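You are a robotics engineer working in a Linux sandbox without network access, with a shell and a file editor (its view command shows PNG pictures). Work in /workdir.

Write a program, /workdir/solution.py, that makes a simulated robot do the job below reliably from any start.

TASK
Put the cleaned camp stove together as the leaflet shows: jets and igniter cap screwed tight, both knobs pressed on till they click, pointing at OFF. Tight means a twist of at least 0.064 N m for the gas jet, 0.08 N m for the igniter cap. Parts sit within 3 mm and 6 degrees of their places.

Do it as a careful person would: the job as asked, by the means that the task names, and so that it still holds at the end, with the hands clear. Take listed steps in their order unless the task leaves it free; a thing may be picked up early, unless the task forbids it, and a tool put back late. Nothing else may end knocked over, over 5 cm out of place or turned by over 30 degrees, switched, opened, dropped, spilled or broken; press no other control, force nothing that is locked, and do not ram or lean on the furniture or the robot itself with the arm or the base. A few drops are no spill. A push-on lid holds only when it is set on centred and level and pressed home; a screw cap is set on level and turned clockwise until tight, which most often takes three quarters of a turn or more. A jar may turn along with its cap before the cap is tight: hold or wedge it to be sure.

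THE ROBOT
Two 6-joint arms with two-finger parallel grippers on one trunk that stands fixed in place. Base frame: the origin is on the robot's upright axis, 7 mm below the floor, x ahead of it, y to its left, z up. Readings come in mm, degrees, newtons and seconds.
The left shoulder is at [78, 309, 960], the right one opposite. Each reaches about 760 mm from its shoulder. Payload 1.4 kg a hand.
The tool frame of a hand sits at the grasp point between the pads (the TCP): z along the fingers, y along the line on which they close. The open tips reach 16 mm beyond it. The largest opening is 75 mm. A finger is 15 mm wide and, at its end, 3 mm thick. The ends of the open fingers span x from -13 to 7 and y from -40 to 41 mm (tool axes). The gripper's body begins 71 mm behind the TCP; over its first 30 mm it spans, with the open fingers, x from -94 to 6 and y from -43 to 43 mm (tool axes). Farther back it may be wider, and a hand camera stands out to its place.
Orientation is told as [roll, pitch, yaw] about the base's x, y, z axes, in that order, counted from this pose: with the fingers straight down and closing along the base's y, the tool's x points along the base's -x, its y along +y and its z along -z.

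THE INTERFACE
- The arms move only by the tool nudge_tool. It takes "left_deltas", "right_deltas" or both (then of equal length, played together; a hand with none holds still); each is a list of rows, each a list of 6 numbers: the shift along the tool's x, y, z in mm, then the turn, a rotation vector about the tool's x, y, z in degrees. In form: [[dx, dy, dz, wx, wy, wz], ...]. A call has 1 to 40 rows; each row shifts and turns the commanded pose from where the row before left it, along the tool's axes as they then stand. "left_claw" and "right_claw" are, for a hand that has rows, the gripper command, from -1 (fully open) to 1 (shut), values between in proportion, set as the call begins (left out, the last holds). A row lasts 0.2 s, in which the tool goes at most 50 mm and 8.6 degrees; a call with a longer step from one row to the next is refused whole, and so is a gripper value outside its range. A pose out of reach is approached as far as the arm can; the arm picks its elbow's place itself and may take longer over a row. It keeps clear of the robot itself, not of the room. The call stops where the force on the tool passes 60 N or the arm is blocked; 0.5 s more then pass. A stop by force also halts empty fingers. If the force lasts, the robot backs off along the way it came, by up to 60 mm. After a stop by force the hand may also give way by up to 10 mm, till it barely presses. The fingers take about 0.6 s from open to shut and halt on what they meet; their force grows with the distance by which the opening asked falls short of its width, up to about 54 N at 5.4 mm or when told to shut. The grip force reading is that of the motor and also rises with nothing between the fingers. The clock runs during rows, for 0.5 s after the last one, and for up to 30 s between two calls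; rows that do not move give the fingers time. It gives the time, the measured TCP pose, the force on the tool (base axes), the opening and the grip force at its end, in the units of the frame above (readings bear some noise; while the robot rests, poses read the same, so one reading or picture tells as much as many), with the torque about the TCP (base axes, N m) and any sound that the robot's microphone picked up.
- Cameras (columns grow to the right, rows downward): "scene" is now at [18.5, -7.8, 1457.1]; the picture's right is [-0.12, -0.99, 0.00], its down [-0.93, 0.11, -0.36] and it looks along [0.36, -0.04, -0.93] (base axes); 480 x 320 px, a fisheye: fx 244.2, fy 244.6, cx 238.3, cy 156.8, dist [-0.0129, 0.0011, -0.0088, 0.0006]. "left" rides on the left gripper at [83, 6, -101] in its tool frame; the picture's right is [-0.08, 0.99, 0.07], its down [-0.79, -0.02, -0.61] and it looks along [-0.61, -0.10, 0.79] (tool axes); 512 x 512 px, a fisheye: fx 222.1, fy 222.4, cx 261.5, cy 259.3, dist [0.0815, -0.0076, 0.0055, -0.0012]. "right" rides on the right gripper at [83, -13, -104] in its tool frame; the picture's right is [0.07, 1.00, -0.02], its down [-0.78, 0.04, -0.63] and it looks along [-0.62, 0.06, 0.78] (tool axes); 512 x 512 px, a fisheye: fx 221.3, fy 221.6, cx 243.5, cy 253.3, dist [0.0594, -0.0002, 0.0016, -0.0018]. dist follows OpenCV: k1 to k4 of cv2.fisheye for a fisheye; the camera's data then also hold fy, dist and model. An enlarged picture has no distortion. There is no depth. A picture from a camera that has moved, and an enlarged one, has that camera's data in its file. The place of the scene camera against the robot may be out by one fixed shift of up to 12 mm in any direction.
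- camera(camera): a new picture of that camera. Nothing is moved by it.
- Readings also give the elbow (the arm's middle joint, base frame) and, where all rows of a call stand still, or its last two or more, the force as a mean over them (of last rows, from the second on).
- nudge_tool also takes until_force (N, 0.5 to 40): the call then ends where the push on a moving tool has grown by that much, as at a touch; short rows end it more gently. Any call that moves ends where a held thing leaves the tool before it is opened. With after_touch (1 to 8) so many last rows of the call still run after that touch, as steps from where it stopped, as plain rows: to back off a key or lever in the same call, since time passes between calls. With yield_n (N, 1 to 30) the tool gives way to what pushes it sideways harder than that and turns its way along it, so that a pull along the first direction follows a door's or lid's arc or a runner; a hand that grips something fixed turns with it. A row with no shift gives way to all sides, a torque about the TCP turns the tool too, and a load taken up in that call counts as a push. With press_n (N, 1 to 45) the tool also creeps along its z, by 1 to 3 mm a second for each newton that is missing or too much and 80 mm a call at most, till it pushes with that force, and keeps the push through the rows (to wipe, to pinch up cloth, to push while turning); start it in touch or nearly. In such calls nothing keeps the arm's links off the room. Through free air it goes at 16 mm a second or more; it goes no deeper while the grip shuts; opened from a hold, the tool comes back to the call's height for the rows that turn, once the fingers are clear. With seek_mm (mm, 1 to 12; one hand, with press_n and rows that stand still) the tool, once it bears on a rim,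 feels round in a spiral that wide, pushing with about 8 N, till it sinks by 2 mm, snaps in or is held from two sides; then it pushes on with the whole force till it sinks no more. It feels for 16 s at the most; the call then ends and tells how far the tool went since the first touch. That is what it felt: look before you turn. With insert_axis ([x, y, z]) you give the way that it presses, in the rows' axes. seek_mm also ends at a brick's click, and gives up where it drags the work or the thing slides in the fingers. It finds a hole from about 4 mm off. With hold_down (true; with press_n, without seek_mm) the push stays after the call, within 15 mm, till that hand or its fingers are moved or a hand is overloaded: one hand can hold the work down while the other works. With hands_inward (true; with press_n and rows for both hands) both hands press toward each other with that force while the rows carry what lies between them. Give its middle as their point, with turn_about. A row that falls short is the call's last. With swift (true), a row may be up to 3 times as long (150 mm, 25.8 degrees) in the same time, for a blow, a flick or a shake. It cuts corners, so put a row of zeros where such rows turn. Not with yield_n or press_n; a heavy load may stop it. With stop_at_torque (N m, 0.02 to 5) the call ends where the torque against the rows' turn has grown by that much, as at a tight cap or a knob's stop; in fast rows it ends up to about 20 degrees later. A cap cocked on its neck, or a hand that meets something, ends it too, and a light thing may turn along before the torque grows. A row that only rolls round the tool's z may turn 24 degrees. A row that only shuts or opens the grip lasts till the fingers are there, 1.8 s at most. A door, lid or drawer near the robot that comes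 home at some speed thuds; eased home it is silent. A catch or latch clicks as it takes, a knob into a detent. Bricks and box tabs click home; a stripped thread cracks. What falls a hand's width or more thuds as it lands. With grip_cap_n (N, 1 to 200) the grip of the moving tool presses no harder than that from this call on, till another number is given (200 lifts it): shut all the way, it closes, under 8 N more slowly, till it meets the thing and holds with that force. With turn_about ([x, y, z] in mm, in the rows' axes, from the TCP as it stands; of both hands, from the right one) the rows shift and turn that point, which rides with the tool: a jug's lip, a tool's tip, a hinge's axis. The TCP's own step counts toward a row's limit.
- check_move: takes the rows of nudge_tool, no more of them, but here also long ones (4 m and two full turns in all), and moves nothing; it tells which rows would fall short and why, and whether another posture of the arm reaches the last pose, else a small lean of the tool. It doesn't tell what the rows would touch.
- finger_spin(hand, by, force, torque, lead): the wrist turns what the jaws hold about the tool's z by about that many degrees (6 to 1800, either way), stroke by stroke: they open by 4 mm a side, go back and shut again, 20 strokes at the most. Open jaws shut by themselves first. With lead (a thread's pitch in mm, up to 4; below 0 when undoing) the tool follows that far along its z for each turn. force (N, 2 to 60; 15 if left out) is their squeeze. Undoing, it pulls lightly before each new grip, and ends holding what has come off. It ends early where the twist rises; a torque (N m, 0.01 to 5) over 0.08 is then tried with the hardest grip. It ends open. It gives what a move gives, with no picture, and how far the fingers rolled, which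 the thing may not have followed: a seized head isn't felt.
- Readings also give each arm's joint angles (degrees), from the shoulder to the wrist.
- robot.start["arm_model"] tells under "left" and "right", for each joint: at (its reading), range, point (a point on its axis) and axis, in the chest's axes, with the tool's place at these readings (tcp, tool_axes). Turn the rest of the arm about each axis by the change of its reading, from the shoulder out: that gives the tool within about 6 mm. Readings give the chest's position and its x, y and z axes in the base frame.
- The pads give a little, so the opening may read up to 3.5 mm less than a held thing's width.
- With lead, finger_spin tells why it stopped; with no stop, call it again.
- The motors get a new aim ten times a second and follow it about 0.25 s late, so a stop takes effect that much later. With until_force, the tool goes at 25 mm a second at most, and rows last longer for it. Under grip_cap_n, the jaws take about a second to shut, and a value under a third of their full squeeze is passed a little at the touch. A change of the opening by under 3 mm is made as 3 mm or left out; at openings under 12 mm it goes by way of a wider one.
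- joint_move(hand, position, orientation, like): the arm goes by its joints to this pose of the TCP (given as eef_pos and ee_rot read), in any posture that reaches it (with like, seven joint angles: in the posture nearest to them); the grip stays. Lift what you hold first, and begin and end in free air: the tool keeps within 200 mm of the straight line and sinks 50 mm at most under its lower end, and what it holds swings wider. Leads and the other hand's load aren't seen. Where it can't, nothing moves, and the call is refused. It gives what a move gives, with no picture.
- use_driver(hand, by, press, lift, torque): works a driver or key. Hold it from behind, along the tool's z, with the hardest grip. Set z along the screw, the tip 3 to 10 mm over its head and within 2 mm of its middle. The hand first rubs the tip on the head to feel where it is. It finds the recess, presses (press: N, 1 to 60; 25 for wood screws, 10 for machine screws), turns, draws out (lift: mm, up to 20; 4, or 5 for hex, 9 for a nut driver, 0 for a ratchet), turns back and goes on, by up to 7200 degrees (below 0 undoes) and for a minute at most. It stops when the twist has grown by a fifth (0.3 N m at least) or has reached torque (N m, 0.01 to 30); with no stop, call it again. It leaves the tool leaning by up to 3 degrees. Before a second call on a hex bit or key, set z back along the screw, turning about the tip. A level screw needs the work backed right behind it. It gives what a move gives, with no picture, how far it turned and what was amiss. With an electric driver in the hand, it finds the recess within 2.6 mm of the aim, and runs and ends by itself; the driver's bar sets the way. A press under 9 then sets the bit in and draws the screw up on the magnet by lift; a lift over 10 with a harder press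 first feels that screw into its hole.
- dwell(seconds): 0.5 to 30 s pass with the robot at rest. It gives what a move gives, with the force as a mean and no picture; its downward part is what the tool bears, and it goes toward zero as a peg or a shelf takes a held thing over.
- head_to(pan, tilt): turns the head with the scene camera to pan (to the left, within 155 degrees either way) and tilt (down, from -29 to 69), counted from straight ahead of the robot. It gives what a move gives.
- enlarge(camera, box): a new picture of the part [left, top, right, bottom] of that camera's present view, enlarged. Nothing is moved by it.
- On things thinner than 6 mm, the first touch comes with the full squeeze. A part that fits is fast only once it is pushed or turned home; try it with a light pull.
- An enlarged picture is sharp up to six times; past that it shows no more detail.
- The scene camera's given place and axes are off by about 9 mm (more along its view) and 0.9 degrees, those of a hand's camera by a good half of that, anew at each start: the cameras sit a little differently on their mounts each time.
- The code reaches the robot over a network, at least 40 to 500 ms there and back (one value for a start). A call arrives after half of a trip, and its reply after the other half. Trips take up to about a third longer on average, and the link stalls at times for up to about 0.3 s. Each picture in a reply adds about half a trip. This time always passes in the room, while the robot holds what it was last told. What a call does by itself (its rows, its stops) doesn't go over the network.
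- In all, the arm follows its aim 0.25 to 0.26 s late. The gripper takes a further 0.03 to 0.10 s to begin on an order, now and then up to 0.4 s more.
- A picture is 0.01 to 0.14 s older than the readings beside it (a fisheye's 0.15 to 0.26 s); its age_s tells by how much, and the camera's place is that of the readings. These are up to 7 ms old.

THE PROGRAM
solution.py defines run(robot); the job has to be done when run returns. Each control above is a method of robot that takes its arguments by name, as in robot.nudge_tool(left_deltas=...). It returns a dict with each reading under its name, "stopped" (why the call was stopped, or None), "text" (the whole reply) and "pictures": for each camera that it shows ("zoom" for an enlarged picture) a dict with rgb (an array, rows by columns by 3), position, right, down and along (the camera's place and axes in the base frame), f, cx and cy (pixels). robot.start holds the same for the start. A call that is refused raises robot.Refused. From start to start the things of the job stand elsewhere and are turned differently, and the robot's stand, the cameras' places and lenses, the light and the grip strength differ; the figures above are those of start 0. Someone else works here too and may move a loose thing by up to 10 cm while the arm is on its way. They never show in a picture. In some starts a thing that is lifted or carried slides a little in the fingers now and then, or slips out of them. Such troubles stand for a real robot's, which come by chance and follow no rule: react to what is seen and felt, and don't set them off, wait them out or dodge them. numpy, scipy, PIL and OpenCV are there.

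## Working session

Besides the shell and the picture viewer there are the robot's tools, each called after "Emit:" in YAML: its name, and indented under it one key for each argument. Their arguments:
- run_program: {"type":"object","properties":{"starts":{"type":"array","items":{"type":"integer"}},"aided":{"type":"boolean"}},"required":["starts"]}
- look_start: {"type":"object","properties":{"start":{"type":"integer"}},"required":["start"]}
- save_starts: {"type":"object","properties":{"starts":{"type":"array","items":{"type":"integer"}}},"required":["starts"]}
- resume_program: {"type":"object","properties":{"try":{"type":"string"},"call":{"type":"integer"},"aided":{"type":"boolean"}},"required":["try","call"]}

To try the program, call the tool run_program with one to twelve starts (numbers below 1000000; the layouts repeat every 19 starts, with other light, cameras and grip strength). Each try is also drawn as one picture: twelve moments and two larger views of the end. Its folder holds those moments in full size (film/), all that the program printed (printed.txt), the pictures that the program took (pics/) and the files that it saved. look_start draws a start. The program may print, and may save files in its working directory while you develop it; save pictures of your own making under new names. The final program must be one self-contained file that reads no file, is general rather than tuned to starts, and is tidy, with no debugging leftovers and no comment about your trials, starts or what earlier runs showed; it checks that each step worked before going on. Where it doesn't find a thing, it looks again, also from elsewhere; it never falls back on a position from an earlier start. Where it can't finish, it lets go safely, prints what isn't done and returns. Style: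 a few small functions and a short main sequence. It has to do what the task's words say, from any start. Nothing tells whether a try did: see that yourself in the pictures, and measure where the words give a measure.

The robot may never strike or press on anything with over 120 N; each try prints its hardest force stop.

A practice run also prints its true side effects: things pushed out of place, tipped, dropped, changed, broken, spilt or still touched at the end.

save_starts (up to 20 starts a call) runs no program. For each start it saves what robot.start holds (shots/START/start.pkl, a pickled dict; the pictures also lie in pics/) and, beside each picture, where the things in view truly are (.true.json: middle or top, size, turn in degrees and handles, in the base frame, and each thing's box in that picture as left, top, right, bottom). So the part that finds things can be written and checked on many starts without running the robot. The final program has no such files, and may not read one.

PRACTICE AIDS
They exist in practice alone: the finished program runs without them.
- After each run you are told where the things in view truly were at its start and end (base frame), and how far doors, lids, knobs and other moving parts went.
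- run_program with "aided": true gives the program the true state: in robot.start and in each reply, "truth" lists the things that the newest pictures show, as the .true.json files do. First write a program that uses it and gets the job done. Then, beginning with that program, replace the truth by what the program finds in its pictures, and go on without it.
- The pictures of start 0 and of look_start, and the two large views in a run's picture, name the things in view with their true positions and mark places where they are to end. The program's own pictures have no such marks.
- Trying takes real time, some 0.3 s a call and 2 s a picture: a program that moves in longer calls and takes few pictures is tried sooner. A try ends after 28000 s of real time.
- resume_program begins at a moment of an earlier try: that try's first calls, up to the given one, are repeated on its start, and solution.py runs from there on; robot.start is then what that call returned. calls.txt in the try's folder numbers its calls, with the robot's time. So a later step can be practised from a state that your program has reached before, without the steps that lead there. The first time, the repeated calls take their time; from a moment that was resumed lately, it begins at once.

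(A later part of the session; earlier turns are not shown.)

```bash
cd /workdir; ls -R runs/003_start0; cat runs/003_start0/calls.txt; head -c 2500 runs/003_start0/printed.txt
mkdir -p dev; cat > dev/mont.py <<'E'
import sys, cv2, numpy as np
def mont(ims, cols, size=None):
    h=max(i.shape[0] for i in ims); w=max(i.shape[1] for i in ims)
    if size: h=w=size
    rows=(len(ims)+cols-1)//cols
    out=np.zeros((rows*h,cols*w,3),np.uint8)
    for k,i in enumerate(ims):
        if i.ndim==2: i=np.dstack([i]*3)
        if size:
            s=size/max(i.shape[:2]); i=cv2.resize(i,None,fx=s,fy=s,interpolation=cv2.INTER_AREA if s<1 else cv2.INTER_CUBIC)[:size,:size]
        out[k//cols*h:k//cols*h+i.shape[0],k%cols*w:k%cols*w+i.shape[1]]=i
    return out
if __name__=='__main__':
    out,cols,size=sys.argv[1],int(sys.argv[2]),int(sys.argv[3])
    cv2.imwrite(out,mont([cv2.imread(f) for f in sys.argv[4:]],cols,size or None))
E
python3 dev/mont.py /tmp/m.png 2 700 $(ls runs/003_start0/pics/*zoom.png | sed -n 2,5p)
```

```text
runs/003_start0:
calls.txt
film
film.png
pics
printed.txt
solution.py

runs/003_start0/film:
00_0s.png
01_0s.png
02_0s.png
03_2s.png
04_2s.png
05_2s.png
06_2s.png
07_2s.png
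08_2s.png
09_3s.png
10_3s.png
11_3s.png

runs/003_start0/pics:
000_left.json
000_left.png
000_right.json
000_right.png
000_scene.json
000_scene.png
002_scene.json
002_scene.png
003_zoom.json
003_zoom.png
004_zoom.json
004_zoom.png
005_zoom.json
005_zoom.png
006_zoom.json
006_zoom.png
007_zoom.json
007_zoom.png
008_zoom.json
008_zoom.png
009_zoom.json
009_zoom.png
010_zoom.json
010_zoom.png
1 1.4 s head_to
2 1.5 s camera
3 1.7 s enlarge
4 1.9 s enlarge
5 2.0 s enlarge
6 2.2 s enlarge
7 2.4 s enlarge
8 2.6 s enlarge
9 2.8 s enlarge
10 2.9 s enlarge
time_s: 1.4
left_eef_pos: [276.9, 442.5, 995.3]
left_ee_rot: [0.6, -0.1, 0.1]
left_force: [0.4, 0.1, -0.2]
left_moment: [0.02, -0.02, 0.02]
left_opening: 75.0
left_finger_force: 0.2
left_joint angles: [-28.3, 5.2, 0.0, 95.6, 78.8, 90.5, -28.3]
left_elbow: [98.9, 321.1, 1223.2]
right_eef_pos: [247.2, -482.1, 996.2]
right_ee_rot: [-0.6, 0.2, -0.1]
right_force: [-0.7, -0.6, -1.0]
right_moment: [-0.02, -0.02, 0.01]
right_opening: 75.0
right_finger_force: 0.0
right_joint angles: [-37.9, 4.7, 0.0, 96.1, 79.1, 90.6, -37.9]
right_elbow: [93.1, -325.9, 1223.1]
chest position: [0.1, 0.0, 960.0]
chest axes: [[1.0, 0.0, 0.0], [0.0, 1.0, 0.0], [0.0, 0.0, 1.0]]
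head pan, tilt: [0.0, 41.9]
taken
2.32 times; it has an f, cx and cy of its own
{'position': array([ 5.6200e+01, -1.0000e-01,  1.4969e+03]), 'right': array([-8.e-04, -1.e+00,  0.e+00]), 'down': array([-6.680e-01,  5.000e-04, -7.441e-01]), 'along': array([ 7.441e-01, -6.000e-04, -6.680e-01]), 'f': 566.5, 'cx': 234.6, 'cy': 391.7, 'age_s': 0.168, 'rgb': (480, 480, 3)}
4.92 times; it has an f, cx and cy of its own
{'position': array([ 5.6200e+01, -1.0000e-01,  1.4969e+03]), 'right': array([-8.e-04, -1.e+00,  0.e+00]), 'down': array([-6.680e-01,  5.000e-04, -7.441e-01]), 'along': array([ 7.441e-01, -6.000e-04, -6.680e-01]), 'f': 1201.2, 'cx': 366.3, 'cy': 590.3, 'age_s': 0.191, 'rgb': (480, 480, 3)}
4.76 times; it has an f, cx and cy of its own
{'position': array([ 5.6200e+01, -1.0000e-01,  1.4969e+03]), 'right': array([-8.e-04, -1.e+00,  0.e+00]), 'down': array([-6.680e-01,  5.000e-04, -7.441e-01]), 'along': array([ 7.441e-01, -6.000e-04, -6.680e-01]), 'f': 1162.6, 'cx': -8.5, 'cy': 584.8, 'age_s': 0.193, 'rgb': (480, 480, 3)}
5.12 times; it has an f, cx and cy of its own
{'position': array([ 5.6200e+01, -1.0000e-01,  1.4969e+03]), 'right': array([-8.e-04, -1.e+00,  0.e+00]), 'down': array([-6.680e-01,  5.000e-04, -7.441e-01]), 'along': array([ 7.441e-01, -6.000e-04, -6.680e-01]), 'f': 1251.3, 'cx': 366.4, 'cy': 383.7, 'age_s': 0.196, 'rgb': (480, 480, 3)}
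4.97 times; it has an f, cx and cy of its own
{'position': array([ 5.6200e+01, -1.0000e-01,  1.4969e+03]), 'right': array([-8.e-04, -1.e+00,  0.e+00]), 'down': array([-6.680e-01,  5.000e-04, -7.441e-01]), 'along': array([ 7.441e-01, -6.000e-04, -6.680e-01]), 'f': 1212.9, 'cx': -8.9, 'cy': 382.6, 'age_s': 0.199, 'rgb': (480, 480, 3)}
3.08 times; it has an f, cx and cy of its own
{'position': array([ 5.6200e+01, -1.0000e-01,  1.4969e+03]), 'right': array([-8.e-04, -
```

View /tmp/m.png

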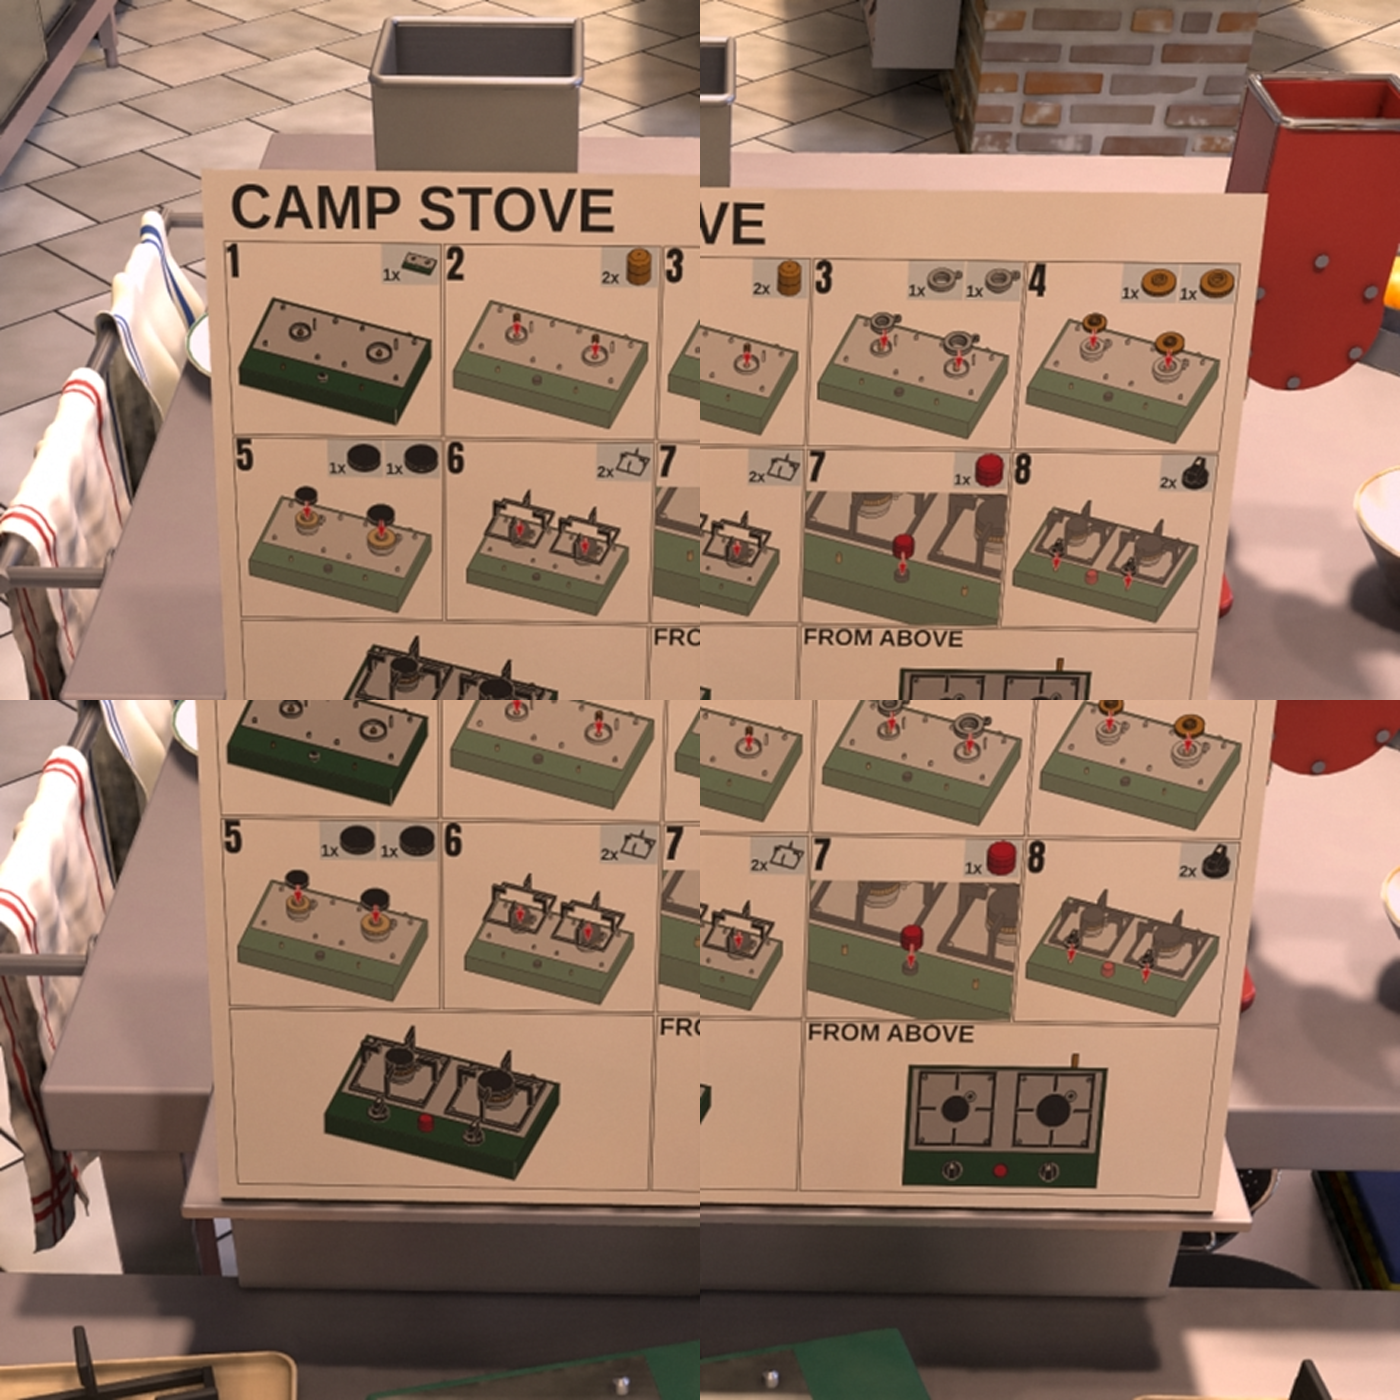

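View /workdir/runs/003_start0/film.png

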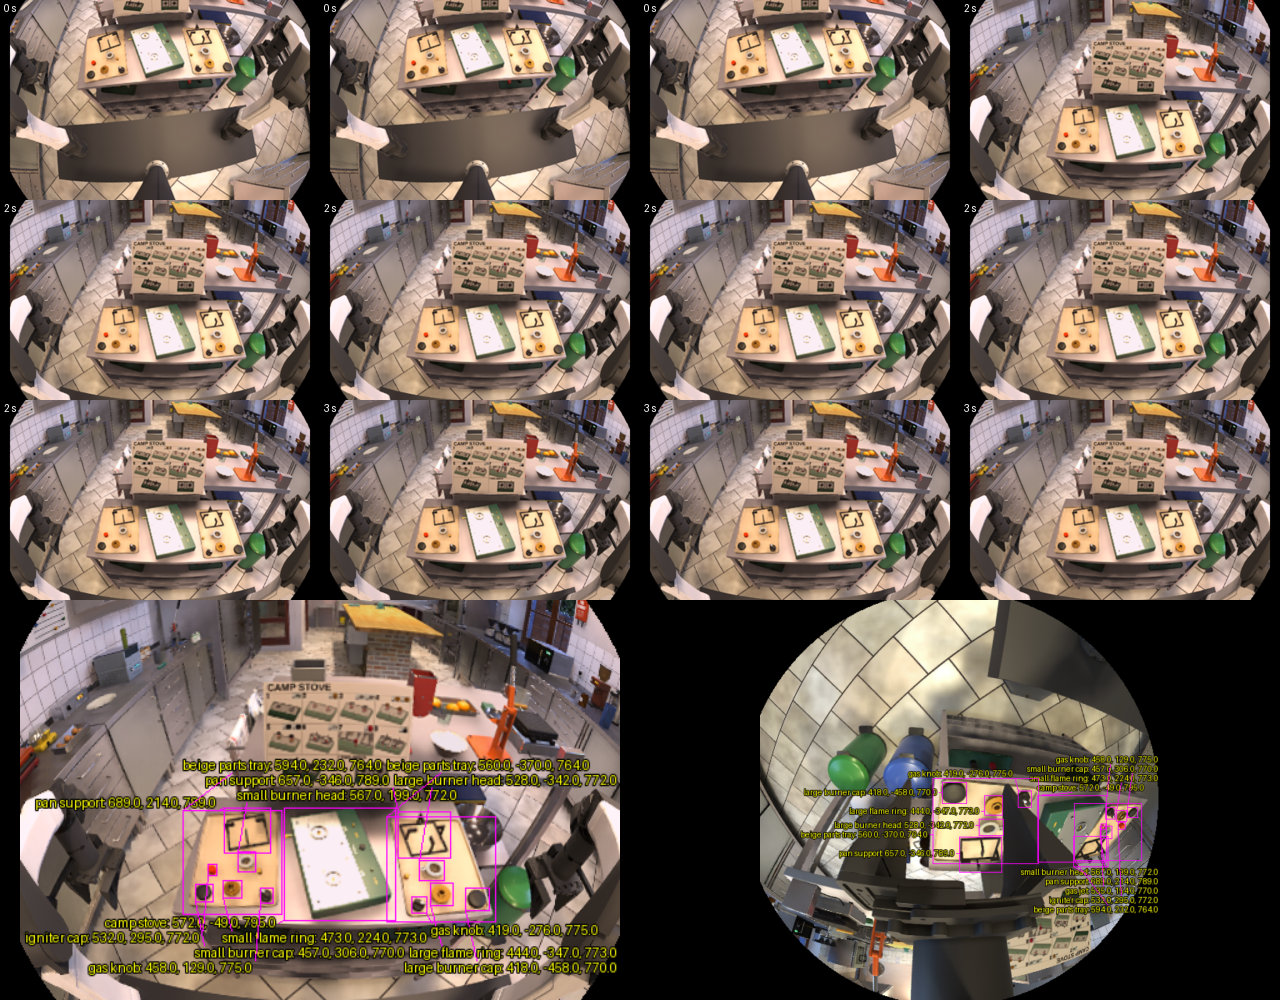

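```bash
cd /workdir; python3 dev/mont.py /tmp/m.png 3 560 $(ls runs/003_start0/pics/*zoom.png | sed -n 6,8p); python3 dev/mont.py /tmp/m2.png 4 0 $(for i in $(seq 0 18); do echo shots/$i/pics/000_scene.png; done)
```

```text
(no output)
```

View /tmp/m.png

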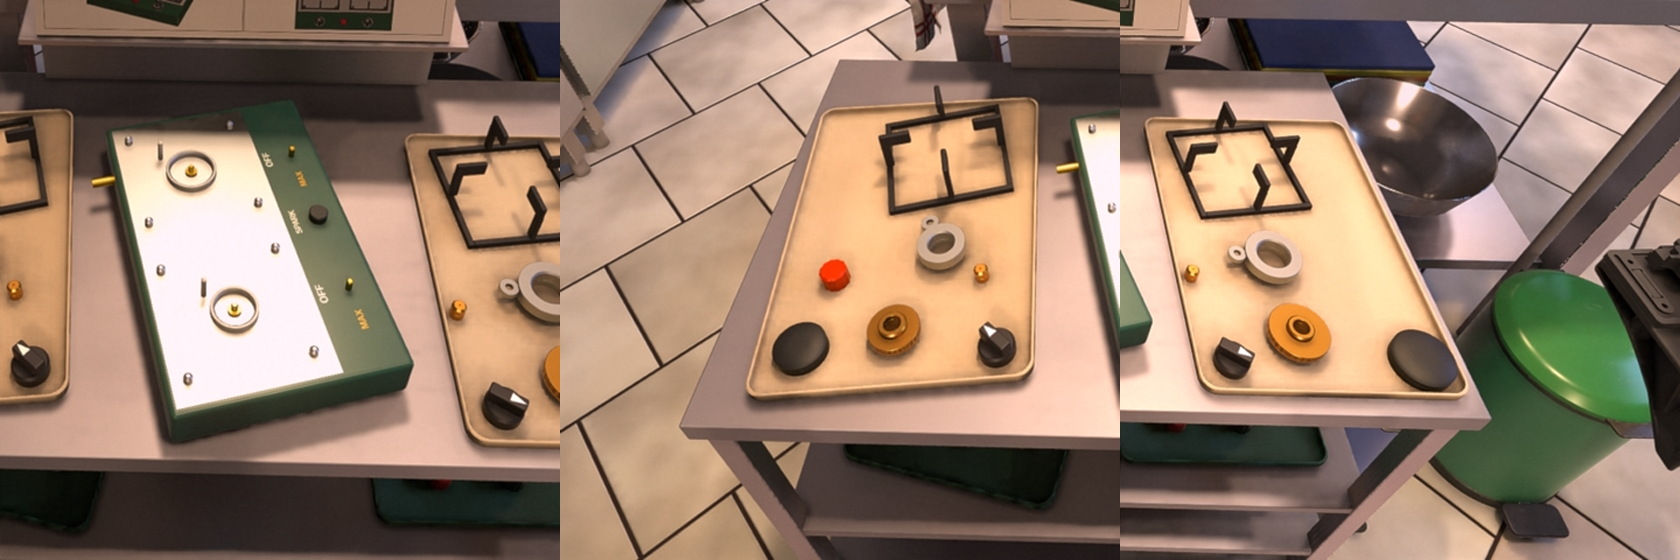

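View /tmp/m2.png

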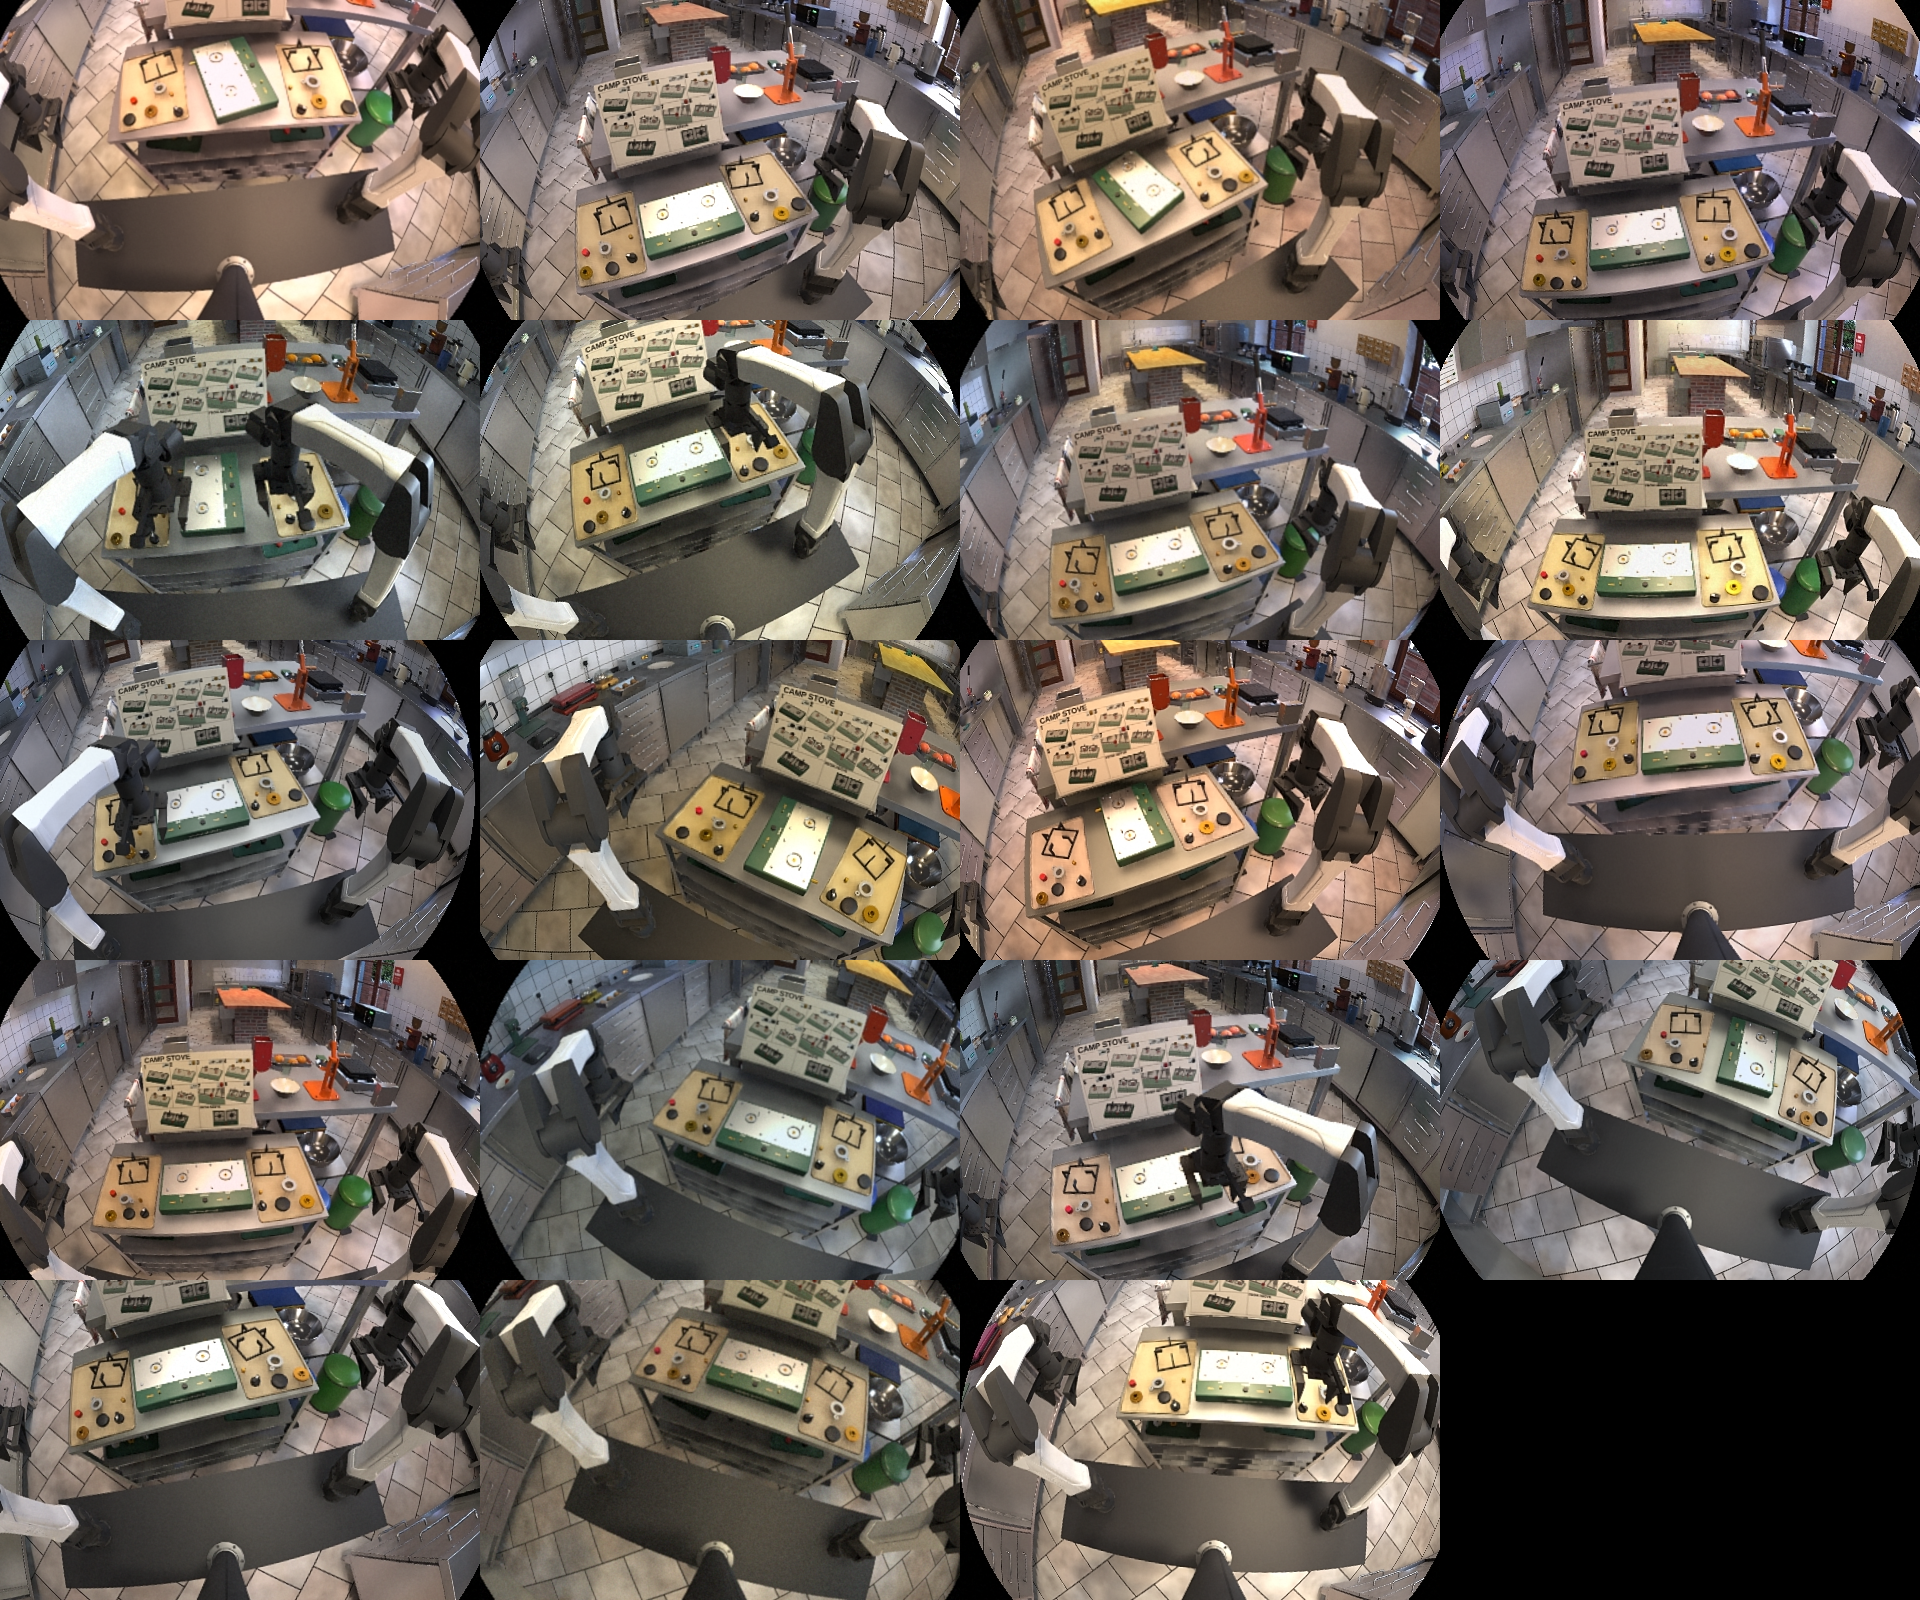

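```bash
cd /workdir; cat > solution.py <<'E'
import numpy as np, time, os, pickle
def show(tag,r,h='left'):
    print(tag,'t',r['time_s'],r[h+'_eef_pos'],r[h+'_ee_rot'],'F',r[h+'_force'],'M',r[h+'_moment'],'op',r[h+'_opening'],r[h+'_finger_force'],'q',r[h+'_joint angles'],r['stopped'],list(r['pictures']),'wall',round(time.time()-T0,1))
def run(robot):
    global T0
    T0=time.time()
    print(os.getcwd(), [m for m in dir(robot) if not m.startswith('_')])
    r=robot.head_to(pan=0,tilt=55); show('head',r)
    r=robot.nudge_tool(left_deltas=[[0,0,0,0,0,0]]); show('zero',r); print(r['text']); print(r.keys())
    r=robot.nudge_tool(left_deltas=[[-30,-40,15,0,0,0]]*5); show('mv',r)
    for i in range(3):
        r=robot.nudge_tool(left_deltas=[[0,0,0,0,0,0]]); show('zero',r)
    for ax in range(3):
        for d in [1,1,1,1,1,1,1,1,-1,-1,-1,-1,-1,-1,-1,-1]:
            row=[0]*6; row[ax]=2*d
            r=robot.nudge_tool(left_deltas=[row]); show(f'ax{ax} {d}',r)
    r=robot.check_move(left_deltas=[[-50,0,0,0,0,0]]*6); print(r['text'])
    r=robot.joint_move(hand='left',position=[480,200,860],orientation=[0,-20,0]); show('jm',r); print(r['text'])
    r=robot.camera(camera='left'); print(r.keys(), time.time()-T0)
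    r=robot.nudge_tool(left_deltas=[[0,0,0,0,0,0]],left_claw=1); show('shut',r)
    r=robot.camera(camera='left'); print(time.time()-T0)
    r=robot.enlarge(camera='left',box=[200,200,320,320]); print(r['text'],time.time()-T0)
E
```

```text
(no output)
```

Emit:
run_program:
  starts: [19]
  aided: true

```text
start 19: the program crashed; ended at 3 s after 3 calls; force stops 0; side effects: none; picture: runs/004_start19/film.png
truly, at the start (base frame, mm): camp stove middle [572.0, -49.0, 795.0], turned 13.0 degrees; small burner head middle [567.0, 199.0, 772.0], turned -14.0 degrees; small flame ring middle [473.0, 224.0, 773.0], turned 39.0 degrees; small burner cap middle [457.0, 306.0, 770.0], turned 98.0 degrees; pan support middle [689.0, 214.0, 789.0], turned 104.0 degrees; large burner head middle [528.0, -342.0, 772.0], turned 40.0 degrees; large flame ring middle [444.0, -347.0, 773.0], turned -77.0 degrees; large burner cap middle [418.0, -458.0, 770.0], turned 165.0 degrees; pan support middle [657.0, -346.0, 789.0], turned -174.0 degrees; gas jet middle [535.0, 154.0, 770.0], turned -117.0 degrees; gas knob middle [458.0, 129.0, 775.0], turned -42.0 degrees; gas knob middle [419.0, -276.0, 775.0], turned 147.0 degrees; igniter cap middle [532.0, 295.0, 772.0], turned -23.0 degrees; beige parts tray middle [560.0, -370.0, 764.0], turned -92.0 degrees; beige parts tray middle [594.0, 232.0, 764.0], turned -85.0 degrees
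truly, at the end (base frame, mm): camp stove middle [572.0, -49.0, 795.0], turned 13.0 degrees; small burner head middle [567.0, 199.0, 772.0], turned -14.0 degrees; small flame ring middle [473.0, 224.0, 773.0], turned 39.0 degrees; small burner cap middle [457.0, 306.0, 770.0], turned 98.0 degrees; pan support middle [689.0, 214.0, 789.0], turned 104.0 degrees; large burner head middle [528.0, -342.0, 772.0], turned 40.0 degrees; large flame ring middle [444.0, -347.0, 773.0], turned -77.0 degrees; large burner cap middle [418.0, -458.0, 770.0], turned 165.0 degrees; pan support middle [657.0, -346.0, 789.0], turned -174.0 degrees; gas jet middle [535.0, 154.0, 770.0], turned -117.0 degrees; gas knob middle [458.0, 129.0, 775.0], turned -42.0 degrees; gas knob middle [419.0, -276.0, 775.0], turned 147.0 degrees; igniter cap middle [532.0, 295.0, 772.0], turned -23.0 degrees; beige parts tray middle [560.0, -370.0, 764.0], turned -92.0 degrees; beige parts tray middle [594.0, 232.0, 764.0], turned -85.0 degrees
/workdir/runs/004_start19 ['Refused', 'start']
head t 1.3 [276.6, 441.5, 995.5] [0.6, 0.0, 0.1] F [0.8, -0.1, -0.7] M [0.0, -0.01, 0.02] op 75.1 0.0 q [-28.3, 5.1, 0.0, 95.7, 78.9, 90.5, -28.2] None [] wall 0.7
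zero t 2.3 [276.6, 441.5, 995.5] [0.6, 0.0, 0.1] F [-0.3, 0.4, 0.2] M [-0.02, 0.01, 0.0] op 75.1 0.1 q [-28.3, 5.1, 0.0, 95.7, 78.9, 90.5, -28.2] None [] wall 1.2
time_s: 2.3
left_eef_pos: [276.6, 441.5, 995.5]
left_ee_rot: [0.6, 0.0, 0.1]
left_force: [-0.3, 0.4, 0.2]
left_mean force: [-0.15, -0.17, -0.3]
left_moment: [-0.02, 0.01, 0.0]
left_opening: 75.1
left_finger_force: 0.1
left_joint angles: [-28.3, 5.1, 0.0, 95.7, 78.9, 90.5, -28.2]
left_elbow: [97.9, 321.0, 1223.1]
right_eef_pos: [246.9, -482.0, 996.1]
right_ee_rot: [-0.5, 0.2, -0.1]
right_force: [0.3, -1.0, 0.4]
right_mean force: [0.11, -0.05, -0.01]
right_moment: [-0.03, 0.02, 0.02]
right_opening: 75.1
right_finger_force: 0.0
right_joint angles: [-37.9, 4.7, 0.0, 96.1, 79.1, 90.6, -37.9]
right_elbow: [92.9, -326.2, 1223.0]
left joints allow a turn about the tool's z of: [90.0, -150.0]
chest position: [0.1, -0.0, 960.1]
chest axes: [[1.0, 0.0, 0.0], [0.0, 1.0, 0.0], [0.0, 0.0, 1.0]]
head pan, tilt: [0.1, 54.9]
dict_keys(['stopped', 'text', 'time_s', 'left_eef_pos', 'left_ee_rot', 'left_force', 'left_mean force', 'left_moment', 'left_opening', 'left_finger_force', 'left_joint angles', 'left_elbow', 'right_eef_pos', 'right_ee_rot', 'right_force', 'right_mean force', 'right_moment', 'right_opening', 'right_finger_force', 'right_joint angles', 'right_elbow', "left joints allow a turn about the tool's z of", 'chest position', 'chest axes', 'head pan, tilt', 'truth', 'pictures'])
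Traceback (most recent call last):
  File "solution.py", line 10, in run
    r=robot.nudge_tool(left_deltas=[[-30,-40,15,0,0,0]]*5); show('mv',r)
Refused: row 1 steps farther than a row can; nothing moved
```

```bash
cd /workdir; sed -i 's/\[\[-30,-40,15,0,0,0\]\]\*5/[[-25,-33,12,0,0,0]]*6/' solution.py
```

```text
(no output)
```

Emit:
run_program:
  starts: [19]
  aided: true

```text
start 19: the program ran to its end; ended at 59 s after 60 calls; force stops 0; side effects: none; picture: runs/005_start19/film.png
truly, at the start (base frame, mm): camp stove middle [572.0, -49.0, 795.0], turned 13.0 degrees; small burner head middle [567.0, 199.0, 772.0], turned -14.0 degrees; small flame ring middle [473.0, 224.0, 773.0], turned 39.0 degrees; small burner cap middle [457.0, 306.0, 770.0], turned 98.0 degrees; pan support middle [689.0, 214.0, 789.0], turned 104.0 degrees; large burner head middle [528.0, -342.0, 772.0], turned 40.0 degrees; large flame ring middle [444.0, -347.0, 773.0], turned -77.0 degrees; large burner cap middle [418.0, -458.0, 770.0], turned 165.0 degrees; pan support middle [657.0, -346.0, 789.0], turned -174.0 degrees; gas jet middle [535.0, 154.0, 770.0], turned -117.0 degrees; gas knob middle [458.0, 129.0, 775.0], turned -42.0 degrees; gas knob middle [419.0, -276.0, 775.0], turned 147.0 degrees; igniter cap middle [532.0, 295.0, 772.0], turned -23.0 degrees; beige parts tray middle [560.0, -370.0, 764.0], turned -92.0 degrees; beige parts tray middle [594.0, 232.0, 764.0], turned -85.0 degrees
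truly, at the end (base frame, mm): camp stove middle [572.0, -49.0, 795.0], turned 13.0 degrees; small burner head middle [567.0, 199.0, 772.0], turned -14.0 degrees; small flame ring middle [473.0, 224.0, 773.0], turned 39.0 degrees; small burner cap middle [457.0, 306.0, 770.0], turned 98.0 degrees; pan support middle [689.0, 214.0, 789.0], turned 104.0 degrees; large burner head middle [528.0, -342.0, 772.0], turned 40.0 degrees; large flame ring middle [444.0, -347.0, 773.0], turned -77.0 degrees; large burner cap middle [418.0, -458.0, 770.0], turned 165.0 degrees; pan support middle [657.0, -346.0, 789.0], turned -174.0 degrees; gas jet middle [535.0, 154.0, 770.0], turned -117.0 degrees; gas knob middle [458.0, 129.0, 775.0], turned -42.0 degrees; gas knob middle [419.0, -276.0, 775.0], turned 147.0 degrees; igniter cap middle [532.0, 295.0, 772.0], turned -23.0 degrees; beige parts tray middle [594.0, 232.0, 764.0], turned -85.0 degrees; brass collar middle [508.0, 204.0, 502.0], turned -104.0 degrees; green parts tray middle [615.0, 178.0, 499.0], turned -104.0 degrees
[0.1, -0.1, 0.2] F [-3.1, 0.2, -0.7] M [-0.02, 0.0, 0.03] op 75.1 0.0 q [7.7, 32.7, 0.0, 78.2, 69.0, 90.1, 7.8] None [] wall 28.3
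ax2 -1 t 49.4 [426.7, 244.8, 913.3] [0.1, -0.2, 0.2] F [-4.2, 1.2, -0.2] M [-0.04, -0.05, -0.01] op 75.1 0.1 q [7.7, 32.7, 0.0, 77.4, 69.6, 90.1, 7.8] None [] wall 28.9
ax2 -1 t 50.4 [426.0, 244.8, 913.8] [0.1, -0.1, 0.2] F [-3.5, 0.4, -0.6] M [-0.05, -0.04, -0.04] op 75.1 0.0 q [7.7, 32.7, 0.0, 77.4, 69.8, 90.1, 7.9] None [] wall 29.4
ax2 -1 t 51.3 [426.5, 244.8, 916.5] [0.1, -0.1, 0.2] F [-2.7, 1.8, -1.8] M [-0.04, -0.03, -0.04] op 75.1 0.0 q [7.7, 32.7, 0.0, 76.8, 70.3, 90.1, 7.8] None [] wall 29.9
ax2 -1 t 52.3 [426.0, 244.9, 917.4] [0.1, 0.0, 0.2] F [-4.2, 0.7, -1.0] M [-0.04, -0.03, 0.01] op 75.1 0.1 q [7.7, 32.7, 0.0, 76.6, 70.7, 90.1, 7.9] None [] wall 30.4
ax2 -1 t 53.4 [426.5, 245.0, 919.8] [0.1, 0.0, 0.2] F [-2.5, 0.5, -0.9] M [0.0, -0.03, 0.0] op 75.1 0.1 q [7.7, 32.7, 0.0, 76.0, 71.2, 90.1, 7.8] None [] wall 31.2
ax2 -1 t 54.4 [426.6, 244.9, 921.5] [0.1, 0.0, 0.2] F [-2.4, -0.1, -0.9] M [-0.05, 0.02, 0.03] op 75.1 0.1 q [7.7, 32.7, 0.0, 75.6, 71.6, 90.1, 7.9] None [] wall 31.8
left hand would fall short: row 2, 3, 4, 5, 6 (row 2: joint 4 at its end (1 is at the shoulder); short by 29.0 mm and 0.0 degrees; no clear posture reaches the last pose from here)
jm t 55.9 [478.8, 200.3, 853.3] [0.1, -18.7, -0.4] F [5.3, -0.9, -0.6] M [-0.05, 0.11, -0.07] op 75.1 0.1 q [13.8, 32.0, 0.0, 92.3, 37.4, 94.4, 12.7] None [] wall 32.7
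time_s: 55.9
left_eef_pos: [478.8, 200.3, 853.3]
left_ee_rot: [0.1, -18.7, -0.4]
left_force: [5.3, -0.9, -0.6]
left_moment: [-0.05, 0.11, -0.07]
left_opening: 75.1
left_finger_force: 0.1
left_joint angles: [13.8, 32.0, 0.0, 92.3, 37.4, 94.4, 12.7]
left_elbow: [214.9, 262.2, 1183.9]
right_eef_pos: [246.8, -482.1, 996.1]
right_ee_rot: [-0.5, 0.2, -0.1]
right_force: [1.1, 0.4, -0.6]
right_moment: [0.01, -0.02, 0.04]
right_opening: 75.1
right_finger_force: 0.1
right_joint angles: [-38.0, 4.7, 0.0, 96.1, 79.1, 90.6, -37.9]
right_elbow: [92.9, -326.2, 1223.0]
chest position: [0.1, -0.0, 960.1]
chest axes: [[1.0, 0.0, 0.0], [0.0, 1.0, 0.0], [0.0, 0.0, 1.0]]
head pan, tilt: [0.1, 54.9]
dict_keys(['stopped', 'text', 'taken', 'truth', 'pictures']) 33.4766960144043
shut t 57.7 [478.1, 201.0, 855.3] [0.1, -19.1, 0.1] F [0.4, 0.0, -1.7] M [-0.01, 0.01, -0.02] op 0.0 41.9 q [13.8, 31.4, 0.0, 92.8, 37.2, 94.6, 13.1] None [] wall 34.3
35.135459661483765
4.04 times; it has an f, cx and cy of its own 35.80143618583679
```

```bash
cd /workdir; sed 's/ M \[[^]]*\]//; s/None \[\]//; s/op 7[0-9.]* [0-9.]*//; s/, /,/g' runs/005_start19/printed.txt | grep -v '^right_\|^chest' | cut -c1-170
```

```text
/workdir/runs/005_start19 ['Refused','start']
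head t 1.3 [276.6,441.5,995.5] [0.6,0.0,0.1] F [0.8,-0.1,-0.7]  q [-28.3,5.1,0.0,95.7,78.9,90.5,-28.2]  wall 0.7
zero t 2.3 [276.6,441.5,995.5] [0.6,0.0,0.1] F [-0.3,0.4,0.2]  q [-28.3,5.1,0.0,95.7,78.9,90.5,-28.2]  wall 1.2
time_s: 2.3
left_eef_pos: [276.6,441.5,995.5]
left_ee_rot: [0.6,0.0,0.1]
left_force: [-0.3,0.4,0.2]
left_mean force: [-0.15,-0.17,-0.3]
left_moment: [-0.02,0.01,0.0]
left_opening: 75.1
left_finger_force: 0.1
left_joint angles: [-28.3,5.1,0.0,95.7,78.9,90.5,-28.2]
left_elbow: [97.9,321.0,1223.1]
left joints allow a turn about the tool's z of: [90.0,-150.0]
head pan,tilt: [0.1,54.9]
dict_keys(['stopped','text','time_s','left_eef_pos','left_ee_rot','left_force','left_mean force','left_moment','left_opening','left_finger_force','left_joint angles','lef
mv t 4.3 [425.5,244.2,924.7] [0.1,-0.4,0.0] F [-5.2,0.9,-1.3]  q [7.8,32.1,0.0,75.8,71.8,90.1,7.8]  wall 2.3
zero t 5.2 [426.3,243.7,924.6] [0.1,-0.4,0.0] F [-3.7,0.7,-0.6]  q [7.9,32.2,0.0,75.6,71.7,90.1,7.8]  wall 2.8
zero t 6.2 [426.3,243.7,924.6] [0.1,-0.4,0.0] F [-2.8,0.6,-0.8]  q [7.9,32.2,0.0,75.6,71.7,90.1,7.8]  wall 3.7
zero t 7.2 [426.3,243.7,924.6] [0.1,-0.4,0.0] F [-2.5,0.8,-1.6]  q [7.9,32.2,0.0,75.6,71.7,90.1,7.8]  wall 4.2
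ax0 1 t 8.2 [426.4,243.9,924.6] [0.1,-0.5,0.0] F [-0.7,0.3,0.1]  q [7.8,32.2,0.0,75.6,71.7,90.1,7.8]  wall 4.7
ax0 1 t 9.1 [423.4,243.9,921.7] [0.1,0.1,0.1] F [2.3,-0.4,0.6]  q [7.9,32.2,0.0,76.5,71.5,90.1,7.9]  wall 5.2
ax0 1 t 10.1 [421.2,244.3,919.3] [0.2,0.6,0.1] F [5.3,-0.2,0.4]  q [7.9,32.1,0.0,77.1,71.4,90.1,7.9]  wall 5.7
ax0 1 t 11.2 [418.8,244.6,917.6] [0.2,0.9,0.1] F [3.2,-0.7,1.0]  q [7.9,31.9,0.0,78.0,71.0,90.1,8.0]  wall 6.3
ax0 1 t 12.1 [417.1,244.7,918.1] [0.2,0.8,0.1] F [3.8,-0.3,-0.8]  q [7.9,31.5,0.0,78.5,70.9,90.1,8.0]  wall 7.1
ax0 1 t 13.1 [414.8,245.1,917.9] [0.2,0.9,0.1] F [3.7,0.5,0.7]  q [7.9,30.9,0.0,79.5,70.5,90.1,8.0]  wall 7.6
ax0 1 t 14.1 [413.4,245.1,917.8] [0.2,0.8,0.1] F [4.3,0.1,-0.3]  q [7.9,30.5,0.0,80.1,70.2,90.1,8.0]  wall 8.2
ax0 1 t 15.1 [410.6,245.3,917.9] [0.2,0.8,0.1] F [3.3,-0.6,0.8]  q [7.9,29.9,0.0,81.0,69.9,90.1,8.1]  wall 8.8
ax0 -1 t 16.1 [410.5,245.3,917.7] [0.2,0.8,0.1] F [0.6,0.5,-0.3]  q [7.9,29.9,0.0,81.0,69.9,90.1,8.1]  wall 9.3
ax0 -1 t 17.1 [414.0,244.8,920.2] [0.1,0.2,0.1] F [-4.5,2.0,-0.2]  q [8.0,30.0,0.0,80.2,70.0,90.1,8.1]  wall 9.9
ax0 -1 t 18.1 [416.7,244.4,923.2] [0.1,-0.4,0.2] F [-3.3,1.6,-1.1]  q [7.9,30.0,0.0,79.4,70.2,90.1,8.1]  wall 10.7
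ax0 -1 t 19.0 [418.3,244.3,923.0] [0.1,-0.4,0.2] F [-2.6,1.3,-0.8]  q [7.9,30.4,0.0,78.8,70.4,90.1,8.1]  wall 11.2
ax0 -1 t 20.0 [419.8,244.2,923.6] [0.1,-0.4,0.2] F [-3.9,0.8,0.3]  q [7.9,30.8,0.0,78.1,70.8,90.1,8.1]  wall 11.7
ax0 -1 t 20.9 [421.3,244.3,923.2] [0.1,-0.4,0.2] F [-4.8,0.4,-0.7]  q [7.9,31.1,0.0,77.7,70.9,90.1,8.1]  wall 12.2
ax0 -1 t 21.9 [423.1,243.6,923.1] [0.1,-0.3,0.2] F [-3.8,0.5,-1.5]  q [7.9,31.6,0.0,77.0,71.1,90.1,8.1]  wall 12.7
ax0 -1 t 22.9 [426.2,243.6,923.0] [0.1,-0.4,0.2] F [-3.4,1.0,-1.4]  q [7.9,32.3,0.0,75.9,71.5,90.1,8.1]  wall 13.2
ax1 1 t 23.9 [426.3,244.4,923.0] [0.1,-0.4,0.2] F [-1.8,-0.2,0.6]  q [7.7,32.3,0.0,75.9,71.4,90.1,8.0]  wall 14.0
ax1 1 t 24.9 [426.6,245.4,923.2] [0.1,-0.4,0.1] F [-0.9,-0.1,0.6]  q [7.6,32.3,0.0,75.9,71.4,90.1,7.7]  wall 14.6
ax1 1 t 25.9 [426.7,247.6,923.0] [0.1,-0.4,0.1] F [-3.1,-0.7,-0.3]  q [7.3,32.3,0.0,75.9,71.4,90.1,7.4]  wall 15.1
ax1 1 t 26.9 [426.6,250.2,923.1] [0.1,-0.3,0.1] F [-2.9,-0.8,0.1]  q [7.0,32.3,0.0,75.9,71.6,90.1,7.1]  wall 15.7
ax1 1 t 27.8 [427.1,252.3,923.2] [0.1,-0.3,0.1] F [-0.7,0.2,0.7]  q [6.7,32.3,0.0,75.9,71.5,90.1,6.8]  wall 16.2
ax1 1 t 28.8 [427.0,253.4,923.3] [0.1,-0.3,0.1] F [-0.4,-1.7,0.1]  q [6.5,32.3,0.0,75.9,71.6,90.1,6.6]  wall 16.7
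ax1 1 t 29.8 [427.2,255.0,923.2] [0.1,-0.3,0.1] F [0.2,-0.7,-0.6]  q [6.3,32.3,0.0,75.9,71.5,90.1,6.4]  wall 17.5
ax1 1 t 30.8 [427.0,257.2,923.1] [0.1,-0.2,0.1] F [1.1,-0.2,0.9]  q [6.0,32.3,0.0,76.0,71.5,90.1,6.1]  wall 18.0
ax1 -1 t 31.7 [426.7,256.6,923.0] [0.1,-0.2,0.1] F [-1.5,-0.1,0.0]  q [6.1,32.3,0.0,76.0,71.6,90.1,6.2]  wall 18.5
ax1 -1 t 32.7 [426.7,255.8,922.9] [0.1,-0.2,0.0] F [-0.8,0.4,0.1]  q [6.2,32.3,0.0,76.0,71.5,90.1,6.2]  wall 19.0
ax1 -1 t 33.8 [426.5,255.2,922.9] [0.1,-0.2,0.1] F [-1.3,1.0,-0.5]  q [6.3,32.3,0.0,76.0,71.6,90.1,6.4]  wall 19.6
ax1 -1 t 34.7 [426.3,253.4,922.9] [0.1,-0.2,0.1] F [-2.0,0.9,-0.2]  q [6.5,32.3,0.0,76.0,71.6,90.1,6.6]  wall 20.1
ax1 -1 t 35.7 [426.4,250.8,923.1] [0.1,-0.2,0.0] F [-3.7,-0.1,-1.2]  q [6.9,32.3,0.0,75.9,71.6,90.1,6.9]  wall 20.9
ax1 -1 t 36.6 [426.0,249.1,923.2] [0.1,-0.2,0.1] F [-3.8,0.8,-0.9]  q [7.1,32.3,0.0,75.9,71.6,90.1,7.2]  wall 21.5
ax1 -1 t 37.6 [425.7,247.1,923.1] [0.1,-0.2,0.1] F [-4.2,0.8,-0.9]  q [7.4,32.3,0.0,75.9,71.6,90.1,7.5]  wall 22.0
ax1 -1 t 38.6 [425.7,245.7,923.2] [0.1,-0.2,0.1] F [-3.2,1.4,0.1]  q [7.6,32.3,0.0,75.9,71.6,90.1,7.7]  wall 22.5
ax2 1 t 39.6 [426.1,246.1,922.9] [0.1,-0.3,0.1] F [-1.7,0.5,1.9]  q [7.5,32.3,0.0,76.0,71.4,90.1,7.7]  wall 23.0
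ax2 1 t 40.6 [426.8,245.3,921.4] [0.1,-0.3,0.1] F [-3.2,1.9,-0.3]  q [7.6,32.5,0.0,76.0,71.3,90.1,7.8]  wall 23.6
ax2 1 t 41.5 [427.8,245.4,920.6] [0.0,-0.6,0.1] F [0.8,0.0,1.5]  q [7.6,32.5,0.0,76.1,70.8,90.1,7.7]  wall 24.4
ax2 1 t 42.5 [428.0,245.3,918.9] [0.0,-0.6,0.1] F [-0.2,0.0,1.0]  q [7.6,32.5,0.0,76.5,70.4,90.1,7.7]  wall 24.9
ax2 1 t 43.5 [428.2,245.3,917.7] [0.0,-0.7,0.1] F [3.7,0.9,2.0]  q [7.6,32.5,0.0,76.8,70.0,90.1,7.8]  wall 25.4
ax2 1 t 44.5 [427.4,245.5,914.8] [0.0,-0.6,0.1] F [0.2,-0.6,1.7]  q [7.6,32.5,0.0,77.4,69.5,90.1,7.7]  wall 26.0
ax2 1 t 45.5 [427.8,245.4,912.8] [0.0,-0.7,0.1] F [0.3,0.9,1.0]  q [7.6,32.6,0.0,77.8,69.0,90.1,7.7]  wall 26.5
ax2 1 t 46.4 [427.2,245.3,909.7] [0.1,-0.4,0.1] F [-3.1,0.5,1.0]  q [7.6,32.7,0.0,78.3,68.6,90.1,7.7]  wall 27.0
ax2 -1 t 47.4 [426.2,245.0,909.7] [0.1,-0.3,0.1] F [-3.4,0.8,-0.9]  q [7.7,32.7,0.0,78.3,68.8,90.1,7.8]  wall 27.8
ax2 -1 t 48.4 [425.5,245.2,910.5] [0.1,-0.1,0.2] F [-3.1,0.2,-0.7]  q [7.7,32.7,0.0,78.2,69.0,90.1,7.8]  wall 28.3
ax2 -1 t 49.4 [426.7,244.8,913.3] [0.1,-0.2,0.2] F [-4.2,1.2,-0.2]  q [7.7,32.7,0.0,77.4,69.6,90.1,7.8]  wall 28.9
ax2 -1 t 50.4 [426.0,244.8,913.8] [0.1,-0.1,0.2] F [-3.5,0.4,-0.6]  q [7.7,32.7,0.0,77.4,69.8,90.1,7.9]  wall 29.4
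ax2 -1 t 51.3 [426.5,244.8,916.5] [0.1,-0.1,0.2] F [-2.7,1.8,-1.8]  q [7.7,32.7,0.0,76.8,70.3,90.1,7.8]  wall 29.9
ax2 -1 t 52.3 [426.0,244.9,917.4] [0.1,0.0,0.2] F [-4.2,0.7,-1.0]  q [7.7,32.7,0.0,76.6,70.7,90.1,7.9]  wall 30.4
ax2 -1 t 53.4 [426.5,245.0,919.8] [0.1,0.0,0.2] F [-2.5,0.5,-0.9]  q [7.7,32.7,0.0,76.0,71.2,90.1,7.8]  wall 31.2
ax2 -1 t 54.4 [426.6,244.9,921.5] [0.1,0.0,0.2] F [-2.4,-0.1,-0.9]  q [7.7,32.7,0.0,75.6,71.6,90.1,7.9]  wall 31.8
left hand would fall short: row 2,3,4,5,6 (row 2: joint 4 at its end (1 is at the shoulder); short by 29.0 mm and 0.0 degrees; no clear posture reaches the last pose from
jm t 55.9 [478.8,200.3,853.3] [0.1,-18.7,-0.4] F [5.3,-0.9,-0.6]  q [13.8,32.0,0.0,92.3,37.4,94.4,12.7]  wall 32.7
time_s: 55.9
left_eef_pos: [478.8,200.3,853.3]
left_ee_rot: [0.1,-18.7,-0.4]
left_force: [5.3,-0.9,-0.6]
left_moment: [-0.05,0.11,-0.07]
left_opening: 75.1
left_finger_force: 0.1
left_joint angles: [13.8,32.0,0.0,92.3,37.4,94.4,12.7]
left_elbow: [214.9,262.2,1183.9]
head pan,tilt: [0.1,54.9]
dict_keys(['stopped','text','taken','truth','pictures']) 33.4766960144043
shut t 57.7 [478.1,201.0,855.3] [0.1,-19.1,0.1] F [0.4,0.0,-1.7] op 0.0 41.9 q [13.8,31.4,0.0,92.8,37.2,94.6,13.1]  wall 34.3
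35.135459661483765
4.04 times; it has an f,cx and cy of its own 35.80143618583679
```

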